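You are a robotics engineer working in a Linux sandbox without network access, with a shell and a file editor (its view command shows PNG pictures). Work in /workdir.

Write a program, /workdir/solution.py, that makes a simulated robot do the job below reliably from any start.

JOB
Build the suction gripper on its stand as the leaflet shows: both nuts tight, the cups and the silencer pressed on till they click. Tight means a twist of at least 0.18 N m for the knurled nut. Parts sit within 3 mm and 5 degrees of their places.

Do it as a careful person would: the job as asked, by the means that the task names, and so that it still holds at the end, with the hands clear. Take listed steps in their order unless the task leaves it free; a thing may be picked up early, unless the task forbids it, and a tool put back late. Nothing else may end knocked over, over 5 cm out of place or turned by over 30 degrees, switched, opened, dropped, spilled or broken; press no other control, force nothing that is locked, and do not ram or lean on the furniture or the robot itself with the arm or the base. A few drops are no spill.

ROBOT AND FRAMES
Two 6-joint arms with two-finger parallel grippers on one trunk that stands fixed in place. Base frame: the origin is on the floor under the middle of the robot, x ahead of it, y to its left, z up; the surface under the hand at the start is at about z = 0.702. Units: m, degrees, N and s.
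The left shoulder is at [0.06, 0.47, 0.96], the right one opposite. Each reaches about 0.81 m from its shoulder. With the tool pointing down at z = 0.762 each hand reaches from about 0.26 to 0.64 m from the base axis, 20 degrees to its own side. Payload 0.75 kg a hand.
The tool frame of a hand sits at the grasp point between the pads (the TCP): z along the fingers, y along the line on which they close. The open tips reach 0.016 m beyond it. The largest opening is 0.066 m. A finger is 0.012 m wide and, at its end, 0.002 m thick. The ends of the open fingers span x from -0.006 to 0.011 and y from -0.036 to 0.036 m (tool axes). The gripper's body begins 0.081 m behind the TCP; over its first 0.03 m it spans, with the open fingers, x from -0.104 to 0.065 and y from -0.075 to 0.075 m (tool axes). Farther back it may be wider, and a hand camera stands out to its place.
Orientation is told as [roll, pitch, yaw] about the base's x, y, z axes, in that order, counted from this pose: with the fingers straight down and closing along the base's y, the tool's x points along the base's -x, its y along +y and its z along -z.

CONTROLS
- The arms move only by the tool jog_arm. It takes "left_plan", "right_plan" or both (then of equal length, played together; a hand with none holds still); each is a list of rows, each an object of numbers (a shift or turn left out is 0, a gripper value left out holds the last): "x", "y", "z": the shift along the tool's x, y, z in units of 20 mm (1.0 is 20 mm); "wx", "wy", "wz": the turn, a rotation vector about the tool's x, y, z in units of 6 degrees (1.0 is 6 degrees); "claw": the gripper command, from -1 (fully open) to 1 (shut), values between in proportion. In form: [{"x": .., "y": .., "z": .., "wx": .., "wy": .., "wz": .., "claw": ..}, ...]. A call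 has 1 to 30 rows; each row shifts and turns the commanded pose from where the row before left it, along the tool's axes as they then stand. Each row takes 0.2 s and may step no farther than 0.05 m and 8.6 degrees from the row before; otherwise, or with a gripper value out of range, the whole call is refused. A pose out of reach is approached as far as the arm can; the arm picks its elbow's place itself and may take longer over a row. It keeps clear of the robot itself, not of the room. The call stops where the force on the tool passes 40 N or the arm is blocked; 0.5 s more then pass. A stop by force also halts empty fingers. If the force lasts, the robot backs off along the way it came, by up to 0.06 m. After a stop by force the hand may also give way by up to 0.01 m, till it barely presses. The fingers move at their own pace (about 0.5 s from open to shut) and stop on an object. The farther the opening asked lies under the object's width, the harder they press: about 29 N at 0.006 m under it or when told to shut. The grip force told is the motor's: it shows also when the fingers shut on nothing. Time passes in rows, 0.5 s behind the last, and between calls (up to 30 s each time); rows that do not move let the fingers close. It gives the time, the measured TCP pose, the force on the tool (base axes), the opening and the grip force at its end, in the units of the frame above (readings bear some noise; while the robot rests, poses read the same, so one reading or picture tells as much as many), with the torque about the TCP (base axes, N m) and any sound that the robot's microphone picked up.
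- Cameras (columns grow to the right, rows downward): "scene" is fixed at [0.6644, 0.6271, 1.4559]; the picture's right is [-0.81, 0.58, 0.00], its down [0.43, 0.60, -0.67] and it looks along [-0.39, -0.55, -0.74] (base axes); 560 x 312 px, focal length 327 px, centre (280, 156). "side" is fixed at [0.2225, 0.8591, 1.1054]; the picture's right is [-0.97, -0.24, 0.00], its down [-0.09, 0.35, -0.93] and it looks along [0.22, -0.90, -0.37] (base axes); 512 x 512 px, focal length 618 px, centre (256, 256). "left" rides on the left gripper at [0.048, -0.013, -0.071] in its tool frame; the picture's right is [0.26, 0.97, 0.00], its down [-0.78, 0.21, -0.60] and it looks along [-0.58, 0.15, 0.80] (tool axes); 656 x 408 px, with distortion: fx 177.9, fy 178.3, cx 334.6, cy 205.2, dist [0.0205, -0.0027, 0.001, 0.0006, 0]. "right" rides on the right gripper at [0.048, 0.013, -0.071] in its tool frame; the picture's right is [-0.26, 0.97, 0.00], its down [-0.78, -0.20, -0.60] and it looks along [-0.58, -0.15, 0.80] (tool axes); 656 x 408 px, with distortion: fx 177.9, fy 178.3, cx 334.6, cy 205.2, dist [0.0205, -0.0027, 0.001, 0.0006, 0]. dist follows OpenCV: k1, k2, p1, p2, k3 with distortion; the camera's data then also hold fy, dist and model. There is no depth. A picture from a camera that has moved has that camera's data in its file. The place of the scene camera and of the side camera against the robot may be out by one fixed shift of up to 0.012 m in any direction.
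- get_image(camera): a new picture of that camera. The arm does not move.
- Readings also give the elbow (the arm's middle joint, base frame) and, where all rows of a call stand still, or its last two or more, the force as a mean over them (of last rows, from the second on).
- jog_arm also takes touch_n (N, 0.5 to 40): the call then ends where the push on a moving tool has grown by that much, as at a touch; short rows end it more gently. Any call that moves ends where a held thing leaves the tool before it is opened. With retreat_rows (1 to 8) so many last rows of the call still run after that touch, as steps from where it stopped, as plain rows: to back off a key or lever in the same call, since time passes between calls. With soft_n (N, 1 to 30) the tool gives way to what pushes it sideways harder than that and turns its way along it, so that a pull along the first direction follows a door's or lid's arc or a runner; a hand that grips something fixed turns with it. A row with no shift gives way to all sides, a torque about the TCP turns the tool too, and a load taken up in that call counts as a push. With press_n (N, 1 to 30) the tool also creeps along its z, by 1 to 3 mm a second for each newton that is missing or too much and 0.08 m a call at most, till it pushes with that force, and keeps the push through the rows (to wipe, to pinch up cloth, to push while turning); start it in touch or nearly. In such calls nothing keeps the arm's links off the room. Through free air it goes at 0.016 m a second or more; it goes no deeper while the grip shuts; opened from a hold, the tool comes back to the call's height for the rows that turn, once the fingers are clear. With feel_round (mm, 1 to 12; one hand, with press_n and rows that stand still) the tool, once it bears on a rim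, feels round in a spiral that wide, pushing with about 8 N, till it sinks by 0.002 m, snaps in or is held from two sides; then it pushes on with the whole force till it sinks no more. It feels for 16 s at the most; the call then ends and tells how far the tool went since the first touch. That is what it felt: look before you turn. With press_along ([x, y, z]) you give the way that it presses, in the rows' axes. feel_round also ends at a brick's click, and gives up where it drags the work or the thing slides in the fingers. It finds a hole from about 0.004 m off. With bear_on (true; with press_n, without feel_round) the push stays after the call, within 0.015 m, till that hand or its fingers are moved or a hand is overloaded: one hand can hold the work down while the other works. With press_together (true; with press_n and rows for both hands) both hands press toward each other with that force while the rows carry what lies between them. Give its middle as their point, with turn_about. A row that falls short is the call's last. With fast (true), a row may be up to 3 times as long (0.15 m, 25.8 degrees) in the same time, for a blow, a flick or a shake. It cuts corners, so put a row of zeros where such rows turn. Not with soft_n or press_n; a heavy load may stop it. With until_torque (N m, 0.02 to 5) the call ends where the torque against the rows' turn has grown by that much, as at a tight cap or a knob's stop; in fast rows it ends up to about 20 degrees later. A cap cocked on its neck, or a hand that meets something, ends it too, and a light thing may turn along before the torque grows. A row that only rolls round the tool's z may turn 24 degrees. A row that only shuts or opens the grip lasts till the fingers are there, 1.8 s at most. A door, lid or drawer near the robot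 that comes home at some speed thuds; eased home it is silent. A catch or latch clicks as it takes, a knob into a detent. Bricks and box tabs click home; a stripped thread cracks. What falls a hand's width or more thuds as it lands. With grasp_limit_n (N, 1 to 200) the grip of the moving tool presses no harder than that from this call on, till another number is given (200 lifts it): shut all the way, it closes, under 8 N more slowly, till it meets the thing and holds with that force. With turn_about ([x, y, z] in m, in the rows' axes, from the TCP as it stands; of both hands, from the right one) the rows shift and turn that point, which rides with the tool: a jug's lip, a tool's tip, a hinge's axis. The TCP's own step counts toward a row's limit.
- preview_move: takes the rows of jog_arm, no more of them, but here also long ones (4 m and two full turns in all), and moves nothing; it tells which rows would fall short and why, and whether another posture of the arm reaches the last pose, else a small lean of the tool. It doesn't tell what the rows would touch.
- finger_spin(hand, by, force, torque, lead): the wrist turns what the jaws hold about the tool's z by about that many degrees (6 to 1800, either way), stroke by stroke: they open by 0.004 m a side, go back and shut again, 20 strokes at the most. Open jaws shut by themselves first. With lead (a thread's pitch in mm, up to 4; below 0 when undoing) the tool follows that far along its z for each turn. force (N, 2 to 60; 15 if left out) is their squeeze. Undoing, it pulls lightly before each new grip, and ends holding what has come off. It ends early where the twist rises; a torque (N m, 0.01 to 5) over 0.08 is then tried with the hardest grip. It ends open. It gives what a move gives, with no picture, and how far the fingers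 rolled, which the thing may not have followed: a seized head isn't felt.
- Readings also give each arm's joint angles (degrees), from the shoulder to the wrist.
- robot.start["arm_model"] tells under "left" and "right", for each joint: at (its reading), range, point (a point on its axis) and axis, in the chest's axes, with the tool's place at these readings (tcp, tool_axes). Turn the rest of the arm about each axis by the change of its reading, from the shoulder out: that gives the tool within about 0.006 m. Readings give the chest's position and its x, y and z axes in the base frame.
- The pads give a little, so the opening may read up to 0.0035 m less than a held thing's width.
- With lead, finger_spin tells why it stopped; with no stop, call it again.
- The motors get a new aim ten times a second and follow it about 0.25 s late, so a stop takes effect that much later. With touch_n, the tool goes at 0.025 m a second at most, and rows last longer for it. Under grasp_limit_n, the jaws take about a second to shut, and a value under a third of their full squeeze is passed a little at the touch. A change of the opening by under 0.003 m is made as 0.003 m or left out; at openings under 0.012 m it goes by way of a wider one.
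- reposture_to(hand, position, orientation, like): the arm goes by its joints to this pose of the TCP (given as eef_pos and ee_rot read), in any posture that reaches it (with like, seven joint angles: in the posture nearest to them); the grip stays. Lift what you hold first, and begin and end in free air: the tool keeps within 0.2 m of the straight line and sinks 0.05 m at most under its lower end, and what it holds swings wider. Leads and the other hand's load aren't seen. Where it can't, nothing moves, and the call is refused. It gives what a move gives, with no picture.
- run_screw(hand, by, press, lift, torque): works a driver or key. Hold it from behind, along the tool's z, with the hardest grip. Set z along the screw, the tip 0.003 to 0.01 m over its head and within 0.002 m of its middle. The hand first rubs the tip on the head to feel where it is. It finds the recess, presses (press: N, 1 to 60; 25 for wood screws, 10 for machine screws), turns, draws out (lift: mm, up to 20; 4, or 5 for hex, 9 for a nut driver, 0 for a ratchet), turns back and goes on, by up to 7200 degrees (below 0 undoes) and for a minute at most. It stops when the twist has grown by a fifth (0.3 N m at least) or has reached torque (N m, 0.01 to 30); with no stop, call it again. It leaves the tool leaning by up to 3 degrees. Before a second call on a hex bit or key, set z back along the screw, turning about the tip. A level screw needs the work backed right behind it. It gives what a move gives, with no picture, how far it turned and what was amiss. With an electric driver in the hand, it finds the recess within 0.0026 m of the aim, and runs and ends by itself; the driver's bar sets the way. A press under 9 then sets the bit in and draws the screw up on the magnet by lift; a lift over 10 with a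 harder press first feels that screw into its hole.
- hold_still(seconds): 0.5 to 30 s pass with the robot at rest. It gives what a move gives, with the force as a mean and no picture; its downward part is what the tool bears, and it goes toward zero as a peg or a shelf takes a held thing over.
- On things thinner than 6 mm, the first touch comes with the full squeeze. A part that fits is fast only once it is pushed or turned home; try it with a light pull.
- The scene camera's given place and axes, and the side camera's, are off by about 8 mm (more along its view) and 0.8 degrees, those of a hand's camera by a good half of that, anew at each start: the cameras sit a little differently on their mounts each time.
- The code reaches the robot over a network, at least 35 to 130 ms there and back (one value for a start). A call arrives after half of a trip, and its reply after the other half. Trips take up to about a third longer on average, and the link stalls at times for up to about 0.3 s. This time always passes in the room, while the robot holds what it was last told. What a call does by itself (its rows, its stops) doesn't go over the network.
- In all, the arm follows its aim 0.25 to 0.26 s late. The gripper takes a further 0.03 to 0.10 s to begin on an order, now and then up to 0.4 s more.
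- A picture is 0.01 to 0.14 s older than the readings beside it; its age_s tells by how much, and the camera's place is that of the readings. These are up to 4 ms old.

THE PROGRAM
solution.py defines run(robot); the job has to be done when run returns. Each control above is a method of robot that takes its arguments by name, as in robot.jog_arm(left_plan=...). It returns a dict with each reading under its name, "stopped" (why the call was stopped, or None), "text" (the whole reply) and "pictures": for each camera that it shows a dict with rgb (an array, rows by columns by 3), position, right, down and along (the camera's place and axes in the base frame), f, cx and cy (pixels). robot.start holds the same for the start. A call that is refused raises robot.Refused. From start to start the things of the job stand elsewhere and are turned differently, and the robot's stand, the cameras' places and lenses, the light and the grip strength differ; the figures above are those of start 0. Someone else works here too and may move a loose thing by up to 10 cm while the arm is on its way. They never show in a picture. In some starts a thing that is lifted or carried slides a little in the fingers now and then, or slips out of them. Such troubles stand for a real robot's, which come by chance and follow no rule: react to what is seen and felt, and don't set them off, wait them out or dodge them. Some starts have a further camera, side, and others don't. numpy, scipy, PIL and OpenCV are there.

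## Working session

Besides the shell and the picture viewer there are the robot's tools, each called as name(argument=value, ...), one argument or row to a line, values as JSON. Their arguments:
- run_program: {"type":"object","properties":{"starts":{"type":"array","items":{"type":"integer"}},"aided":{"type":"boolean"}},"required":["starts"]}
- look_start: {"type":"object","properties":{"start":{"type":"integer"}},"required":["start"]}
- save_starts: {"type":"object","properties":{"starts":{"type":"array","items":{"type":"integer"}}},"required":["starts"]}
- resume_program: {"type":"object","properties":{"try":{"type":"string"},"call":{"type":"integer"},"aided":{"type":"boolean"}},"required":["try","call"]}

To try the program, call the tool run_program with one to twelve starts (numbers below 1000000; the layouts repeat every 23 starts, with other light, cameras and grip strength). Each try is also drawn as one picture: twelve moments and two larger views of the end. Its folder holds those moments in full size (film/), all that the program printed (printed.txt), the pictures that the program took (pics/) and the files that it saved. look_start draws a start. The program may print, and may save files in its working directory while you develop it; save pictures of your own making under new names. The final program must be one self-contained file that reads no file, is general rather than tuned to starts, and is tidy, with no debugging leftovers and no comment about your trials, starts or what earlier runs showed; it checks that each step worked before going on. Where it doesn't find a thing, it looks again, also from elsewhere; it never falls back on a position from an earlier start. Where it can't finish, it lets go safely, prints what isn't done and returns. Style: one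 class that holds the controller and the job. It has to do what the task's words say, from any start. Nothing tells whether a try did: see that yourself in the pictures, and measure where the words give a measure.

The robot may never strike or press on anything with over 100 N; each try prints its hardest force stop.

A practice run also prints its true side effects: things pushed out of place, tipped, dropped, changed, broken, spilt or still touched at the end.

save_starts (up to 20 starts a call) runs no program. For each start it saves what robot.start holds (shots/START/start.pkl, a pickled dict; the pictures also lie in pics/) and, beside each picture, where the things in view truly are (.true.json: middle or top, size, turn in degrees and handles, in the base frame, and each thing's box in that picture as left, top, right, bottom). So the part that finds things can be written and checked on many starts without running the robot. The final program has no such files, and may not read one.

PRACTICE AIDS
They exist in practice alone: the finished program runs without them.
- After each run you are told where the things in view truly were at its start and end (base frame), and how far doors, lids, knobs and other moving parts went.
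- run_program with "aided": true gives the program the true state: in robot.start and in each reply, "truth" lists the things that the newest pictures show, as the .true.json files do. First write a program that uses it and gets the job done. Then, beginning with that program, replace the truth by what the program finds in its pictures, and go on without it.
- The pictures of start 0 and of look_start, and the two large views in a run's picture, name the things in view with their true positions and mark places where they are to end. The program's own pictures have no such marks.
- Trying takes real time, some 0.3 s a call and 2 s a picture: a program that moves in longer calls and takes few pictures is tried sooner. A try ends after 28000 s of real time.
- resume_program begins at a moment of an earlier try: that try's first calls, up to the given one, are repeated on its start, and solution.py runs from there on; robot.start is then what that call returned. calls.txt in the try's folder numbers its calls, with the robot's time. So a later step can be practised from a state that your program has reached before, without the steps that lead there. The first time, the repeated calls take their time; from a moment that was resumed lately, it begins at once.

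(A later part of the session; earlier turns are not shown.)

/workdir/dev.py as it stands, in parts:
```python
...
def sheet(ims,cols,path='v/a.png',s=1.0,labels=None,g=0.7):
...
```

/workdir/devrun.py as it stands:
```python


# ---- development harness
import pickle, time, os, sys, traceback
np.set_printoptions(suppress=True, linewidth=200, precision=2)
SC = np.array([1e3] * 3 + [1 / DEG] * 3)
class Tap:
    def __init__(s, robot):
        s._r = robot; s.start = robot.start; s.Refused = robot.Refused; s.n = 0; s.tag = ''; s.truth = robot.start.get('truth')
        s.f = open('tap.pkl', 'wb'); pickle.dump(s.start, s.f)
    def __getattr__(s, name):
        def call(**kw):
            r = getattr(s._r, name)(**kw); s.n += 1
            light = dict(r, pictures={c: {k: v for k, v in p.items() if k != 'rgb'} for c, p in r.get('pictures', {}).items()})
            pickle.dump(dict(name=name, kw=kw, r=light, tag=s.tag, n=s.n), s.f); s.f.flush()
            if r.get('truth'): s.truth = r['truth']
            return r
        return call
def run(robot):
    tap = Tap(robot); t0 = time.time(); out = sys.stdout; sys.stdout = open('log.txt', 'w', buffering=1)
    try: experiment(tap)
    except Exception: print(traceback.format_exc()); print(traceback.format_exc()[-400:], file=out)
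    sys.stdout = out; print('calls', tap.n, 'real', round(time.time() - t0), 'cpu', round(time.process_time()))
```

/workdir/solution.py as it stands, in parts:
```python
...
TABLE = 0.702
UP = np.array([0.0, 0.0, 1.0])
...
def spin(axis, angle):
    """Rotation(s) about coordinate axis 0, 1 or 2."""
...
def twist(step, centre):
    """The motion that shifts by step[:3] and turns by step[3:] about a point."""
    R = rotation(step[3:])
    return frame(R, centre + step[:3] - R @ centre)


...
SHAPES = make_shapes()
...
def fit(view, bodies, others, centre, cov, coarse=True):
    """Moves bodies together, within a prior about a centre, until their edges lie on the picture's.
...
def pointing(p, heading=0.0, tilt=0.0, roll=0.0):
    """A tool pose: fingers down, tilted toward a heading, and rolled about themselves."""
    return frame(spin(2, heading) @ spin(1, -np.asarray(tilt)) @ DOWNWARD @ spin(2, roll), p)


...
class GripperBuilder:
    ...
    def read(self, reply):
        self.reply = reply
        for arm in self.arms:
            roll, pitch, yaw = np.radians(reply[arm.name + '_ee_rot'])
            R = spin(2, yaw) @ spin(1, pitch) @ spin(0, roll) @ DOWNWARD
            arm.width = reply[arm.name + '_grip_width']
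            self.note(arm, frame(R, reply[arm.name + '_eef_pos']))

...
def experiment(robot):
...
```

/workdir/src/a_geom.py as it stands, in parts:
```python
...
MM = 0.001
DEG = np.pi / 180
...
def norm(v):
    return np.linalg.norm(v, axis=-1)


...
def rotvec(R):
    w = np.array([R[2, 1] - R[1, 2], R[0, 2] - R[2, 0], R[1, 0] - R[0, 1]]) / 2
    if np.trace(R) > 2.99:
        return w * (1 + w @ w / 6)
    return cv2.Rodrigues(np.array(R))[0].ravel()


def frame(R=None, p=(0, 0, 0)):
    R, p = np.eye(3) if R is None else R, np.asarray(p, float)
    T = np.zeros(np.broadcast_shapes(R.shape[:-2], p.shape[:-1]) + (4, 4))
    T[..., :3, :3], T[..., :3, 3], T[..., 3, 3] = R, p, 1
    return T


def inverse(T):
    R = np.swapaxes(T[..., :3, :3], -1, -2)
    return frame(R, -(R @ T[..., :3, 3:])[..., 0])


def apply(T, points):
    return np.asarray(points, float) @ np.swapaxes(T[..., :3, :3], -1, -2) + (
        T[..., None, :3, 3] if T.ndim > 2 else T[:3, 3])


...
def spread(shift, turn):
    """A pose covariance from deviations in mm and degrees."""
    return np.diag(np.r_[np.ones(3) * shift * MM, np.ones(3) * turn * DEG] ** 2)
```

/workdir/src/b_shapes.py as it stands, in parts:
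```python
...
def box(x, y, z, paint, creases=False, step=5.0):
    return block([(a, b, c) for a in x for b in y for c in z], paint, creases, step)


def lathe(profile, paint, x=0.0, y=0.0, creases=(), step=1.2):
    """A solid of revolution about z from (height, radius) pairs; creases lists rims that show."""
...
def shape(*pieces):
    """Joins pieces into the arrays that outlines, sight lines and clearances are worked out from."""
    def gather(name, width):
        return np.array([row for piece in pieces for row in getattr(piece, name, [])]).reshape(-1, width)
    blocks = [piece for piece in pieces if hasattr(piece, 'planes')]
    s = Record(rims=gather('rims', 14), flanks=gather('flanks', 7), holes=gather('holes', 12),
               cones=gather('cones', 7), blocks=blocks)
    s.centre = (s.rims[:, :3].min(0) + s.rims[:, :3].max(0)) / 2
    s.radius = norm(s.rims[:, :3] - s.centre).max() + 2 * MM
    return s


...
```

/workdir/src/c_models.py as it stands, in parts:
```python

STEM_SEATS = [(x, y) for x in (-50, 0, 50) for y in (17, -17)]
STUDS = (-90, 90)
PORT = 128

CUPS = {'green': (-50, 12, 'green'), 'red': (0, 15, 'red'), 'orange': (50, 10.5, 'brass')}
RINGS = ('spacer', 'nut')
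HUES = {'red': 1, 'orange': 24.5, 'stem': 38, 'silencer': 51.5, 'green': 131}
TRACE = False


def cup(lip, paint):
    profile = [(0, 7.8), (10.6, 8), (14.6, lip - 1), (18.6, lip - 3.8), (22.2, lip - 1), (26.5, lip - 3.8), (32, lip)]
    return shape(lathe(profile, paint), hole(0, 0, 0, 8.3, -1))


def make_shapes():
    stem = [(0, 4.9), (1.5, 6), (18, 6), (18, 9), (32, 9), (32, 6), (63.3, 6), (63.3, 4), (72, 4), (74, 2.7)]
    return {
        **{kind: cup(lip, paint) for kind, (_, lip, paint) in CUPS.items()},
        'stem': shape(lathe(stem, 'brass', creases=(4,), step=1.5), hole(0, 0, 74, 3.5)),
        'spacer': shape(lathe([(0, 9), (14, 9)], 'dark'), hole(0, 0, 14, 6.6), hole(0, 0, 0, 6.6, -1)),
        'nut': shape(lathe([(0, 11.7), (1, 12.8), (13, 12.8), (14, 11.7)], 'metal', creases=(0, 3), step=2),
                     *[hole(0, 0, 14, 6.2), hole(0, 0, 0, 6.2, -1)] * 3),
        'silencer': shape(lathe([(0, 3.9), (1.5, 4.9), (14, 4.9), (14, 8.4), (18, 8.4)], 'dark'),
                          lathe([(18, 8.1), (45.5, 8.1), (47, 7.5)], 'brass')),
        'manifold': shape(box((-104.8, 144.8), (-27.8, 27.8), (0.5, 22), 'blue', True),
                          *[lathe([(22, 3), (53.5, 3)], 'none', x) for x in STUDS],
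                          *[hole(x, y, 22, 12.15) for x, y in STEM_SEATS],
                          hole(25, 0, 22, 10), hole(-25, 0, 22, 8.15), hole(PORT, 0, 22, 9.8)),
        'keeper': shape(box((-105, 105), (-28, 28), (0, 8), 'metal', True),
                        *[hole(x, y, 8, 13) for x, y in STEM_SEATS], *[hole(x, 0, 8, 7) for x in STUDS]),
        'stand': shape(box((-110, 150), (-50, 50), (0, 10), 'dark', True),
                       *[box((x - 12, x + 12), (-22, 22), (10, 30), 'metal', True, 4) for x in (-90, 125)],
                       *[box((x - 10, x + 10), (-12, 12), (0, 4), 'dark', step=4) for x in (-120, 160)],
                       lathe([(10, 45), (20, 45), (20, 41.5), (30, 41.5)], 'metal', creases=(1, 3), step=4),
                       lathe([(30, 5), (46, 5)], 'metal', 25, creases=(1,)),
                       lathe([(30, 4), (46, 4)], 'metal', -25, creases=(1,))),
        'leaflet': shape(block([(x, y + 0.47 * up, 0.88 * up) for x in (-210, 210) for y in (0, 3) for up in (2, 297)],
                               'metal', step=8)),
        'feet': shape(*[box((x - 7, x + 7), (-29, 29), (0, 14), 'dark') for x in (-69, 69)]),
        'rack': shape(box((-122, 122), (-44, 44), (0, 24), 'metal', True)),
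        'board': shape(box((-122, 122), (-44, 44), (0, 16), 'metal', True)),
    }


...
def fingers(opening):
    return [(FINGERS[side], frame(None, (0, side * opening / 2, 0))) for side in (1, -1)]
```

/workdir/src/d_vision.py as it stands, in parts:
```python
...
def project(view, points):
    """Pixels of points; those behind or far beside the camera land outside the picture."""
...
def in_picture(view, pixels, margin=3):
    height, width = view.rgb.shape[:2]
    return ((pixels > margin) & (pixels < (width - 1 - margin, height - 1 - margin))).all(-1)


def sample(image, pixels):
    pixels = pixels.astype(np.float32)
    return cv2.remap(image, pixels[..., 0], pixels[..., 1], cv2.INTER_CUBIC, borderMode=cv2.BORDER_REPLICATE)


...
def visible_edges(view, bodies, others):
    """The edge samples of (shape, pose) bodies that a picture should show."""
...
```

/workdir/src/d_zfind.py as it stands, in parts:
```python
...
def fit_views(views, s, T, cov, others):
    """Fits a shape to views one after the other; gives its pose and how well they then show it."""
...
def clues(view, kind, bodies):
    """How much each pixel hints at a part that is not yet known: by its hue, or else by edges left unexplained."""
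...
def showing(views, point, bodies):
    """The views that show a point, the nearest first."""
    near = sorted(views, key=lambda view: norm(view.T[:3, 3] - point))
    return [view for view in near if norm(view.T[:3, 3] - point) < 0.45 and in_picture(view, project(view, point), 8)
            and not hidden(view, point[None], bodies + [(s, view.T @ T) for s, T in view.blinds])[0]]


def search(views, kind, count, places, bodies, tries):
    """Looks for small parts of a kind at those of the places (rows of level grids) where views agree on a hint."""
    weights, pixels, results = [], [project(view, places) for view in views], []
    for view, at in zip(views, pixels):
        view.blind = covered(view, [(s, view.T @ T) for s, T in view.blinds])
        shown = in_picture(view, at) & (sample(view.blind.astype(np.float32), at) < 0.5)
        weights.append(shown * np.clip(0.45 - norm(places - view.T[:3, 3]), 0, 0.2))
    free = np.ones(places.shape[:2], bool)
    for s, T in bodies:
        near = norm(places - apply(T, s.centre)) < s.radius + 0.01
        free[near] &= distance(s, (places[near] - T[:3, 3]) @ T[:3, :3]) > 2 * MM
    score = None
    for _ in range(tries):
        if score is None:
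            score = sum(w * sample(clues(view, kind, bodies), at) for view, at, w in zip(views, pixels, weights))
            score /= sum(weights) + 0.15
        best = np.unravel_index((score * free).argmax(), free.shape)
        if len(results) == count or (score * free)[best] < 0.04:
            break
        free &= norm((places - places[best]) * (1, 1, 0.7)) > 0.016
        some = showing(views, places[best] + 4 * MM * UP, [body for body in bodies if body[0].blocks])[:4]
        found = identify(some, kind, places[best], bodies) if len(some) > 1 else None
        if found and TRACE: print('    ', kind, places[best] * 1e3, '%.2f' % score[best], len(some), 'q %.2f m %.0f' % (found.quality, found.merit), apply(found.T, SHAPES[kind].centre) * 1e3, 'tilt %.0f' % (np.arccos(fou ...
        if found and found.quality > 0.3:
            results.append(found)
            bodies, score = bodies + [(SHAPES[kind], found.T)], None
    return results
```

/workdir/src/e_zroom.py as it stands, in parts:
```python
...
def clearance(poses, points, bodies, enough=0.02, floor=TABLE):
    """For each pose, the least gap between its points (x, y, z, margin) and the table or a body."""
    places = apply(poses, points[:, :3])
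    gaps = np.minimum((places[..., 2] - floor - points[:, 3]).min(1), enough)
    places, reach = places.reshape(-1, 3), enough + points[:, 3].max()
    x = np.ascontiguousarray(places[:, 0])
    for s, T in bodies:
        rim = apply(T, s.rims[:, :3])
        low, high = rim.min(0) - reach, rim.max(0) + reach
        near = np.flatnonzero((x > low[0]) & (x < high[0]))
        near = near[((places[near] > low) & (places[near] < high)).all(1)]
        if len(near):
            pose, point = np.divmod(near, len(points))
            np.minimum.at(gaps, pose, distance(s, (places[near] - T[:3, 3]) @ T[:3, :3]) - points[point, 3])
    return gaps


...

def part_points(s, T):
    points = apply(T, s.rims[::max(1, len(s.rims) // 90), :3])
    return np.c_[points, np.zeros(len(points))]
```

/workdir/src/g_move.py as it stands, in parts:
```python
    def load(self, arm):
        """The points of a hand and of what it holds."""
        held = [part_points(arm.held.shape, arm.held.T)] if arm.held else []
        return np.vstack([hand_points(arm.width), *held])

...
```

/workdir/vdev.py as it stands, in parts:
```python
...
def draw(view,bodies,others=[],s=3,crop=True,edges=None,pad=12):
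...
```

```bash
cd /workdir; cat > t25.py <<'E'
from vdev import *
D2=pickle.load(open('/tmp/D2.pkl','rb')); ims=[]; s=SHAPES['leaflet']
for n,x in D2.items():
    S=x.T['stand']; V=sorted(x.V,key=lambda v:-v.T[2,3]); res=[]
    for dx in (-.05,-.02,.01,.04,.07):
        cov=spread(np.array([8,15,.5]),np.array([.1,1,1.5])); res.append(fit_views(V,s,S@frame(None,(dx,.12,0)),cov,[]))
    f=max(res,key=lambda f:f.merit); print(n,[int(r.merit) for r in res],'%.2f'%f.quality,(inverse(S)@f.T)[:3,3]*1e3,rotvec(S[:3,:3].T@f.T[:3,:3])/DEG,S[:2,3]*1e3)
    if n in(1,2,4): ims+=[draw(V[k],None,s=.8,crop=False,edges=f.finds[k].edges) for k in range(len(V)) if f.finds[k].edges][:3]
sheet(ims,3,g=.8)
E
python3 t25.py
```

```text
1 [262, 341, 173, 111, 108] 0.65 [-35.51 113.6    2.21] [-1.33 -0.02  2.61] [504.46  68.16]
2 [352, 266, 257, 319, 54] 0.67 [ -4.61 111.86   1.75] [-0.17 -0.13 -1.86] [505.24 -28.64]
4 [92, 77, 154, 274, 274] 0.55 [ 26.32 116.12   3.45] [-1.21 -0.1   1.28] [454.28  68.99]
5 [50, 276, 302, 303, 173] 0.51 [ 14.4  126.91   4.9 ] [-0.88 -0.25 -1.03] [555.8  -31.36]
6 [242, 367, 240, 368, 87] 0.70 [ -0.56 116.32   3.01] [-1.51  0.03 -1.33] [555.43  19.07]
7 [273, 294, 192, 181, 110] 0.51 [  6.31 126.03   2.79] [-1.28 -0.06 -0.11] [555.65 -30.24]
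8 [323, 325, 329, 51, 44] 0.58 [ -9.98 129.11   3.99] [-1.55 -0.02 -1.17] [505.27  21.23]
9 [55, 80, 190, 157, 284] 0.48 [ 20.03 115.26   3.35] [-1.83  0.21 -2.89] [405.25  68.95]
10 [183, 408, 125, 118, 163] 0.70 [-36.56 109.83   3.49] [-2.03 -0.05 -0.28] [456.02 -81.55]
11 [16, 19, 133, 173, 173] 0.28 [ 67.46 131.73   2.4 ] [-0.98  0.12 -0.1 ] [454.62 -81.8 ]
```

View /workdir/v/a.png

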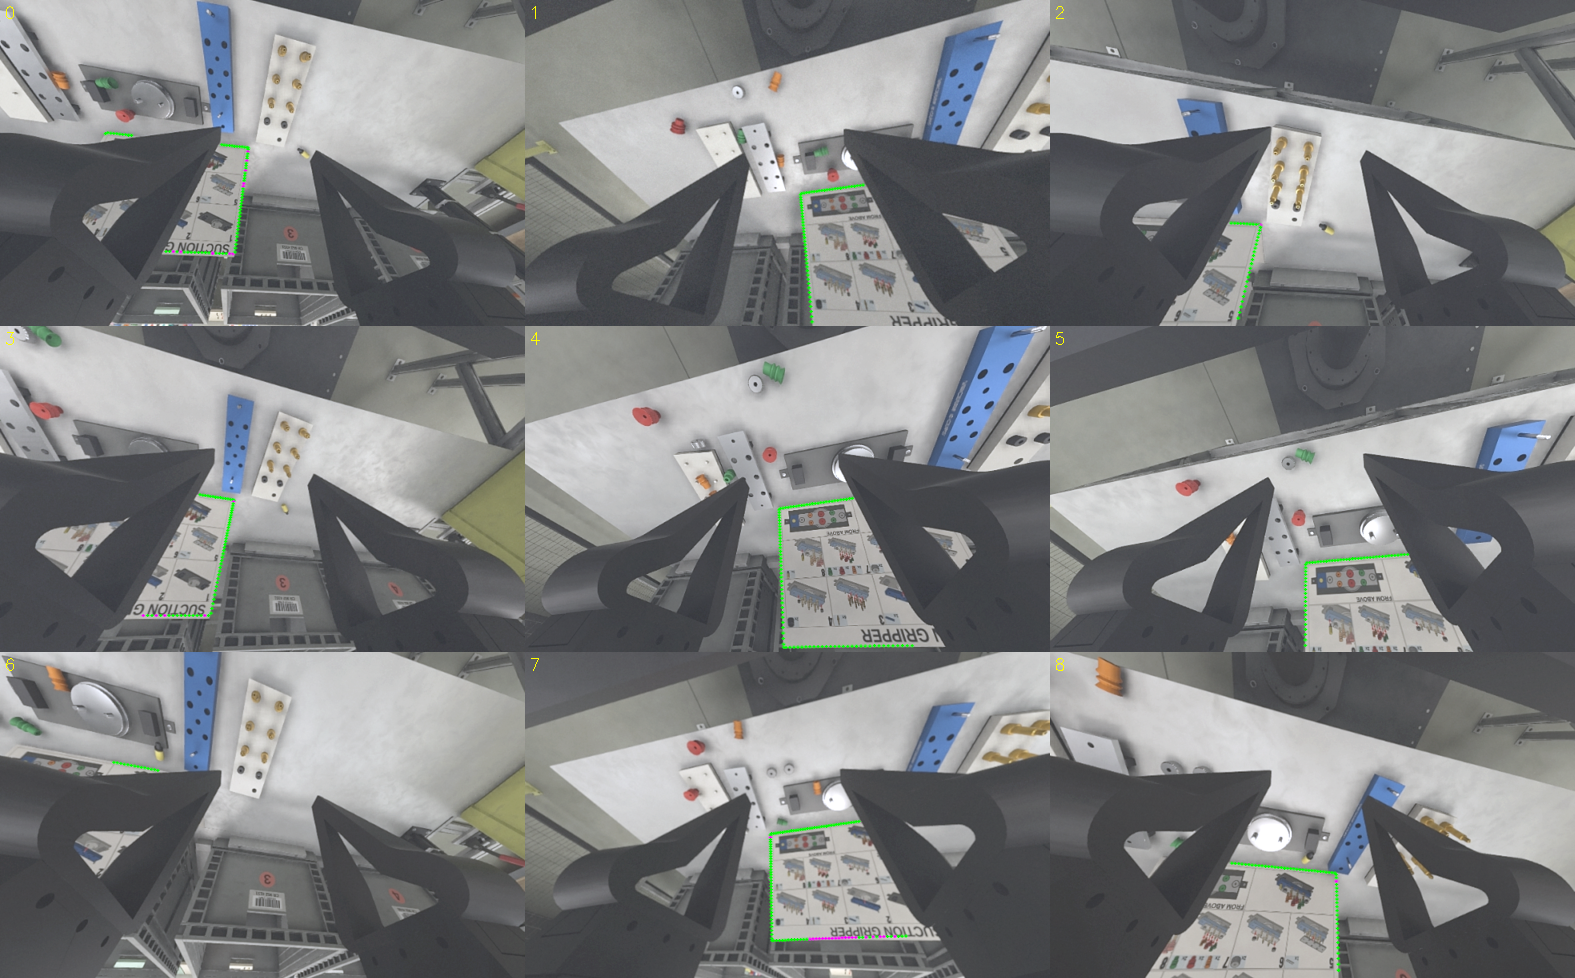

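```bash
cd /workdir; cat > t26.py <<'E'
from vdev import *
D2=pickle.load(open('/tmp/D2.pkl','rb')); ims=[]
def flat(v,T,z,x0,x1,y0,y1,res):
    X,Y=np.meshgrid(np.arange(x0,x1,res),np.arange(y1,y0,-res)); P=apply(T,np.stack([X,Y,0*X+z],-1).reshape(-1,3)*MM).reshape(X.shape+(3,)); uv=project(v,P)
    im=np.clip(sample(v.rgb,uv)*190*in_picture(v,uv)[...,None],0,255).astype(np.uint8)
    for x in range(-125,126,25):
        for y in (-50,0,50): cv2.circle(im,(int((x-x0)/res),int((y1-y)/res)),2,(255,0,0),-1)
    return im
for n in(1,9,10):
    x=D2[n]
    for k,z in(('board',16),('rack',24)):
        T=x.T[k]; V=showing(x.V,apply(T,(0,0,.03)),[]); v=max(V,key=lambda v:len(visible_edges(v,[(SHAPES[k],T)],[]).points)/norm(v.T[:3,3]-T[:3,3])); ims.append(flat(v,T,z,-135,135,-56,56,.45))
sheet(ims,2,g=1)
E
python3 t26.py
```

```text
(no output)
```

View /workdir/v/a.png

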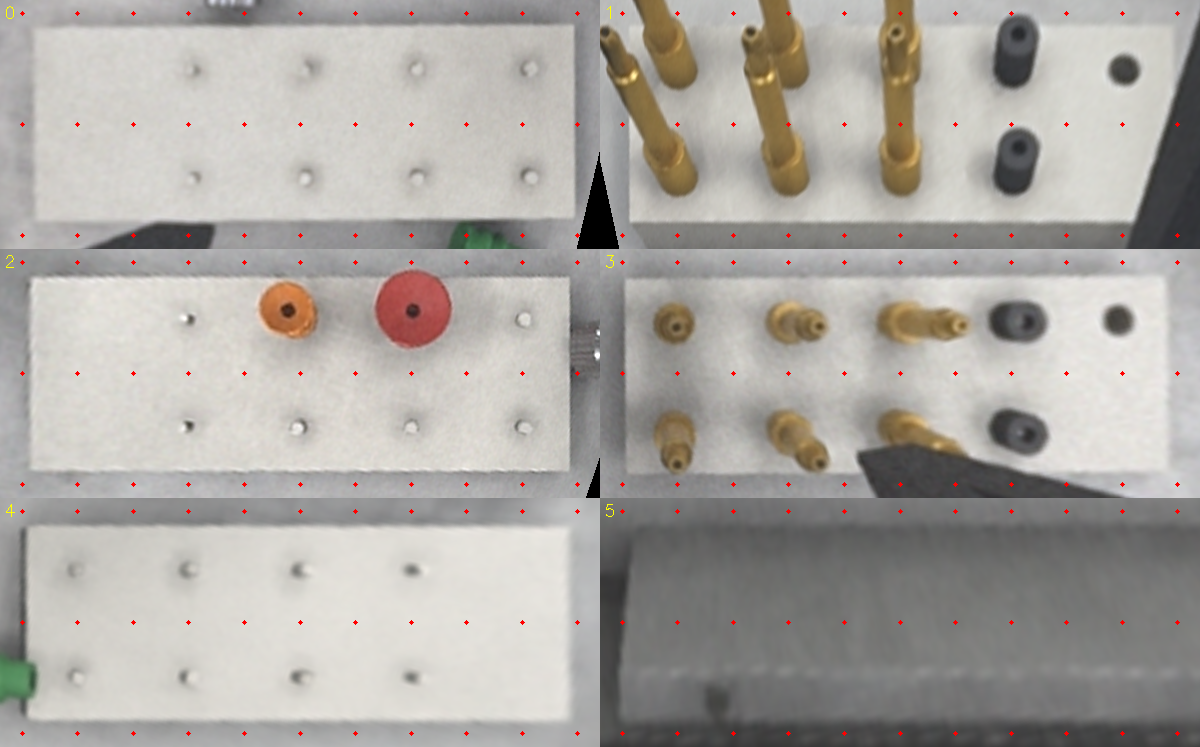

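```bash
cd /workdir
python3 - <<'E'
s=open('src/c_models.py').read()
a=s.index("STEM_SEATS"); b=s.index("def cup(lip")
s=s[:a]+'''STEM_SEATS = [(x, y) for x in (-50, 0, 50) for y in (17, -17)]
STUDS = (-90, 90)
PORT = 128
CUPS = {'green': (-50, 12, 'green'), 'red': (0, 15, 'red'), 'orange': (50, 10.5, 'brass')}
RINGS = ('spacer', 'nut')
PLATES = ('manifold', 'keeper')
FIXTURES = ('stand', 'leaflet', 'rack', 'board', 'feet')
HUES = {'red': 1, 'orange': 24.5, 'stem': 38, 'silencer': 51.5, 'green': 131}

# The leaflet's steps: a kind of part, its place on the manifold (the manifold's own is on the stand),
# and how far above that place it first meets its mate.
STEPS = [('manifold', (0, 0, 30), 16.5),
         *[('stem', (x, y, 4), 18) for x, y in STEM_SEATS],
         *[('spacer', (x, 0, 22), 31.5) for x in STUDS],
         ('keeper', (0, 0, 36), 31.3),
         *[('nut', (x, 0, 44), 9.5) for x in STUDS],
         *[(kind, (x, y, 67.3), 10.7) for kind, (x, _, _) in CUPS.items() for y in (17, -17)],
         ('silencer', (PORT, 0, 8), 14)]


'''+s[b:]
s=s.replace("(x, y + 0.47 * up, 0.88 * up) for x in (-210, 210) for y in (0, 3) for up in (2, 297)","(x, y + 0.49 * up, 0.87 * up) for x in (-210, 210) for y in (0, 3) for up in (4, 301)")
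s=s.replace("""        'board': shape(box((-122, 122), (-44, 44), (0, 16), 'metal', True)),
""","""        'board': shape(box((-122, 122), (-44, 44), (0, 16), 'metal', True),
                       *[lathe([(16, 3), (22, 3)], 'none', x, y) for x in range(-100, 101, 50) for y in (-24, 24)]),
        'robot': shape(box((0, 190), (-700, 700), (600, 860), 'none', step=200),
                       box((0, 161), (-700, 700), (600, 930), 'none', step=200)),
""")
s=s.replace("""    s.centre = (s.rims[:, :3].min(0) + s.rims[:, :3].max(0)) / 2
""","")
open('src/c_models.py','w').write(s)

s=open('src/b_shapes.py').read()
s=s.replace("""    s.centre = (s.rims[:, :3].min(0) + s.rims[:, :3].max(0)) / 2
    s.radius = norm(s.rims[:, :3] - s.centre).max() + 2 * MM
""","""    s.points = np.vstack([s.rims[:, :3], *[b.corners for b in blocks]])
    s.centre = (s.points.min(0) + s.points.max(0)) / 2
    s.radius = norm(s.points - s.centre).max() + 2 * MM
""")
open('src/b_shapes.py','w').write(s)

s=open('src/e_zroom.py').read()
s=s.replace("rim = apply(T, s.rims[:, :3])","rim = apply(T, s.points)")
s=s[:s.index("def part_points")]+'''def part_points(s, T):
    points = apply(T, s.points[::max(1, len(s.points) // 90)])
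    return np.c_[points, np.zeros(len(points))]


def resting(s, R, place):
    """The pose of a shape that is turned by R and lies on the table with its middle over a place."""
    offset = np.r_[(R @ s.centre)[:2], (s.points @ R[2]).min()]
    return frame(R, np.r_[place[:2], TABLE] - offset)


# ---------------------------------------------------------------- ways to hold the parts

def grasps_across(place, width, tilts, depth=11, cost=0.0, heading=0.0):
    """Tool poses, in a part's axes, that pinch it at a place so far along the fingers."""
    pinch = np.array([3.7, 0, depth]) * MM
    return [Record(T=pointing(np.array(place) * MM, heading * DEG, tilt * DEG) @ frame(None, -pinch), pinch=pinch,
                   width=width * MM, cost=cost + max(0, 15 - tilt) / 40 * (tilt > -60), endwise=False) for tilt in tilts]


def grasps_endwise(length):
    """Tool poses that pinch a round part by its ends, to get it out of a tight place."""
    pinch = np.array([3.7, 0, 11]) * MM
    return [Record(T=frame(spin(0, side * np.pi / 2), UP * length * MM / 2) @ frame(None, -pinch), pinch=pinch,
                   width=length * MM, cost=4.0, endwise=True) for side in (1, -1)]


def make_grasps():
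    steep, around = range(-30, 51, 10), [*range(-40, 60, 10), *range(60, 320, 15)]
    level = [*range(-40, 60, 10), -90, -75, -60, 60, 75, 90]
    return {
        'manifold': [g for heading in (0, 180) for g in grasps_across((20, 0, 13), 56, steep, 9, 0, heading)],
        'keeper': grasps_across((0, 0, 4), 56, steep, 8),
        'stem': grasps_across((0, 0, 26), 18, around) + grasps_across((0, 0, 48), 12, around, 9, 0.5),
        'spacer': grasps_across((0, 0, 9), 18, level, 12) + grasps_endwise(14),
        'nut': grasps_across((0, 0, 8), 26, level, 12) + grasps_endwise(14),
        'silencer': grasps_across((0, 0, 30), 16, around) + grasps_endwise(47),
        **{kind: grasps_across((0, 0, 17), 2 * lip - 2, around) + grasps_endwise(32) for kind, (_, lip, _) in CUPS.items()}}


def symmetries(kind):
    """The motions that leave a part as it was."""
    count = {'manifold': 1, 'keeper': 2}.get(kind, 24)
    turns = frame(spin(2, np.arange(count) * 2 * np.pi / count))
    flip = twist(np.array([0, 0, 0, np.pi, 0, 0]), SHAPES[kind].centre)
    return np.concatenate([turns, turns @ flip]) if kind in (*RINGS, 'keeper') else turns


GRASPS = make_grasps()
SYMMETRIES = {kind: symmetries(kind) for kind in GRASPS}
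'''
open('src/e_zroom.py','w').write(s)

s=open('src/d_zfind.py').read()
s=s[:s.index("def search(")]+'''def hints(views, kind, places, bodies):
    """How well views agree that a part of a kind, not yet known, is at each of the places."""
    total, weights = 0, 0.2
    for view in views:
        near = np.flatnonzero(norm(places[:, 0] - view.T[:3, 3]) < 0.35)
        if len(near):
            pixels, weight, hint = project(view, places[near]), *np.zeros((2, *places.shape[:2]))
            shown = in_picture(view, pixels) & (sample(view.blind.astype(np.float32), pixels) < 0.5)
            weight[near] = shown * np.clip(0.35 - norm(places[near] - view.T[:3, 3]), 0, 0.15)
            hint[near] = sample(clues(view, kind, bodies), pixels)
            total, weights = total + weight * hint, weights + weight
    return total / weights
'''
open('src/d_zfind.py','w').write(s)
E
cat > mk.sh <<'E'
#!/bin/bash
# mk.sh [experiment.py] : builds solution.py
cd /workdir
if [ -n "$1" ]; then cat src/[a-y]_*.py devrun.py "$@" > solution.py; else cat src/[a-z]_*.py | grep -v '#DEV$' > solution.py; fi
python3 -c "import ast;ast.parse(open('solution.py').read())" && wc -l solution.py
E
```

```text
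(no output)
```

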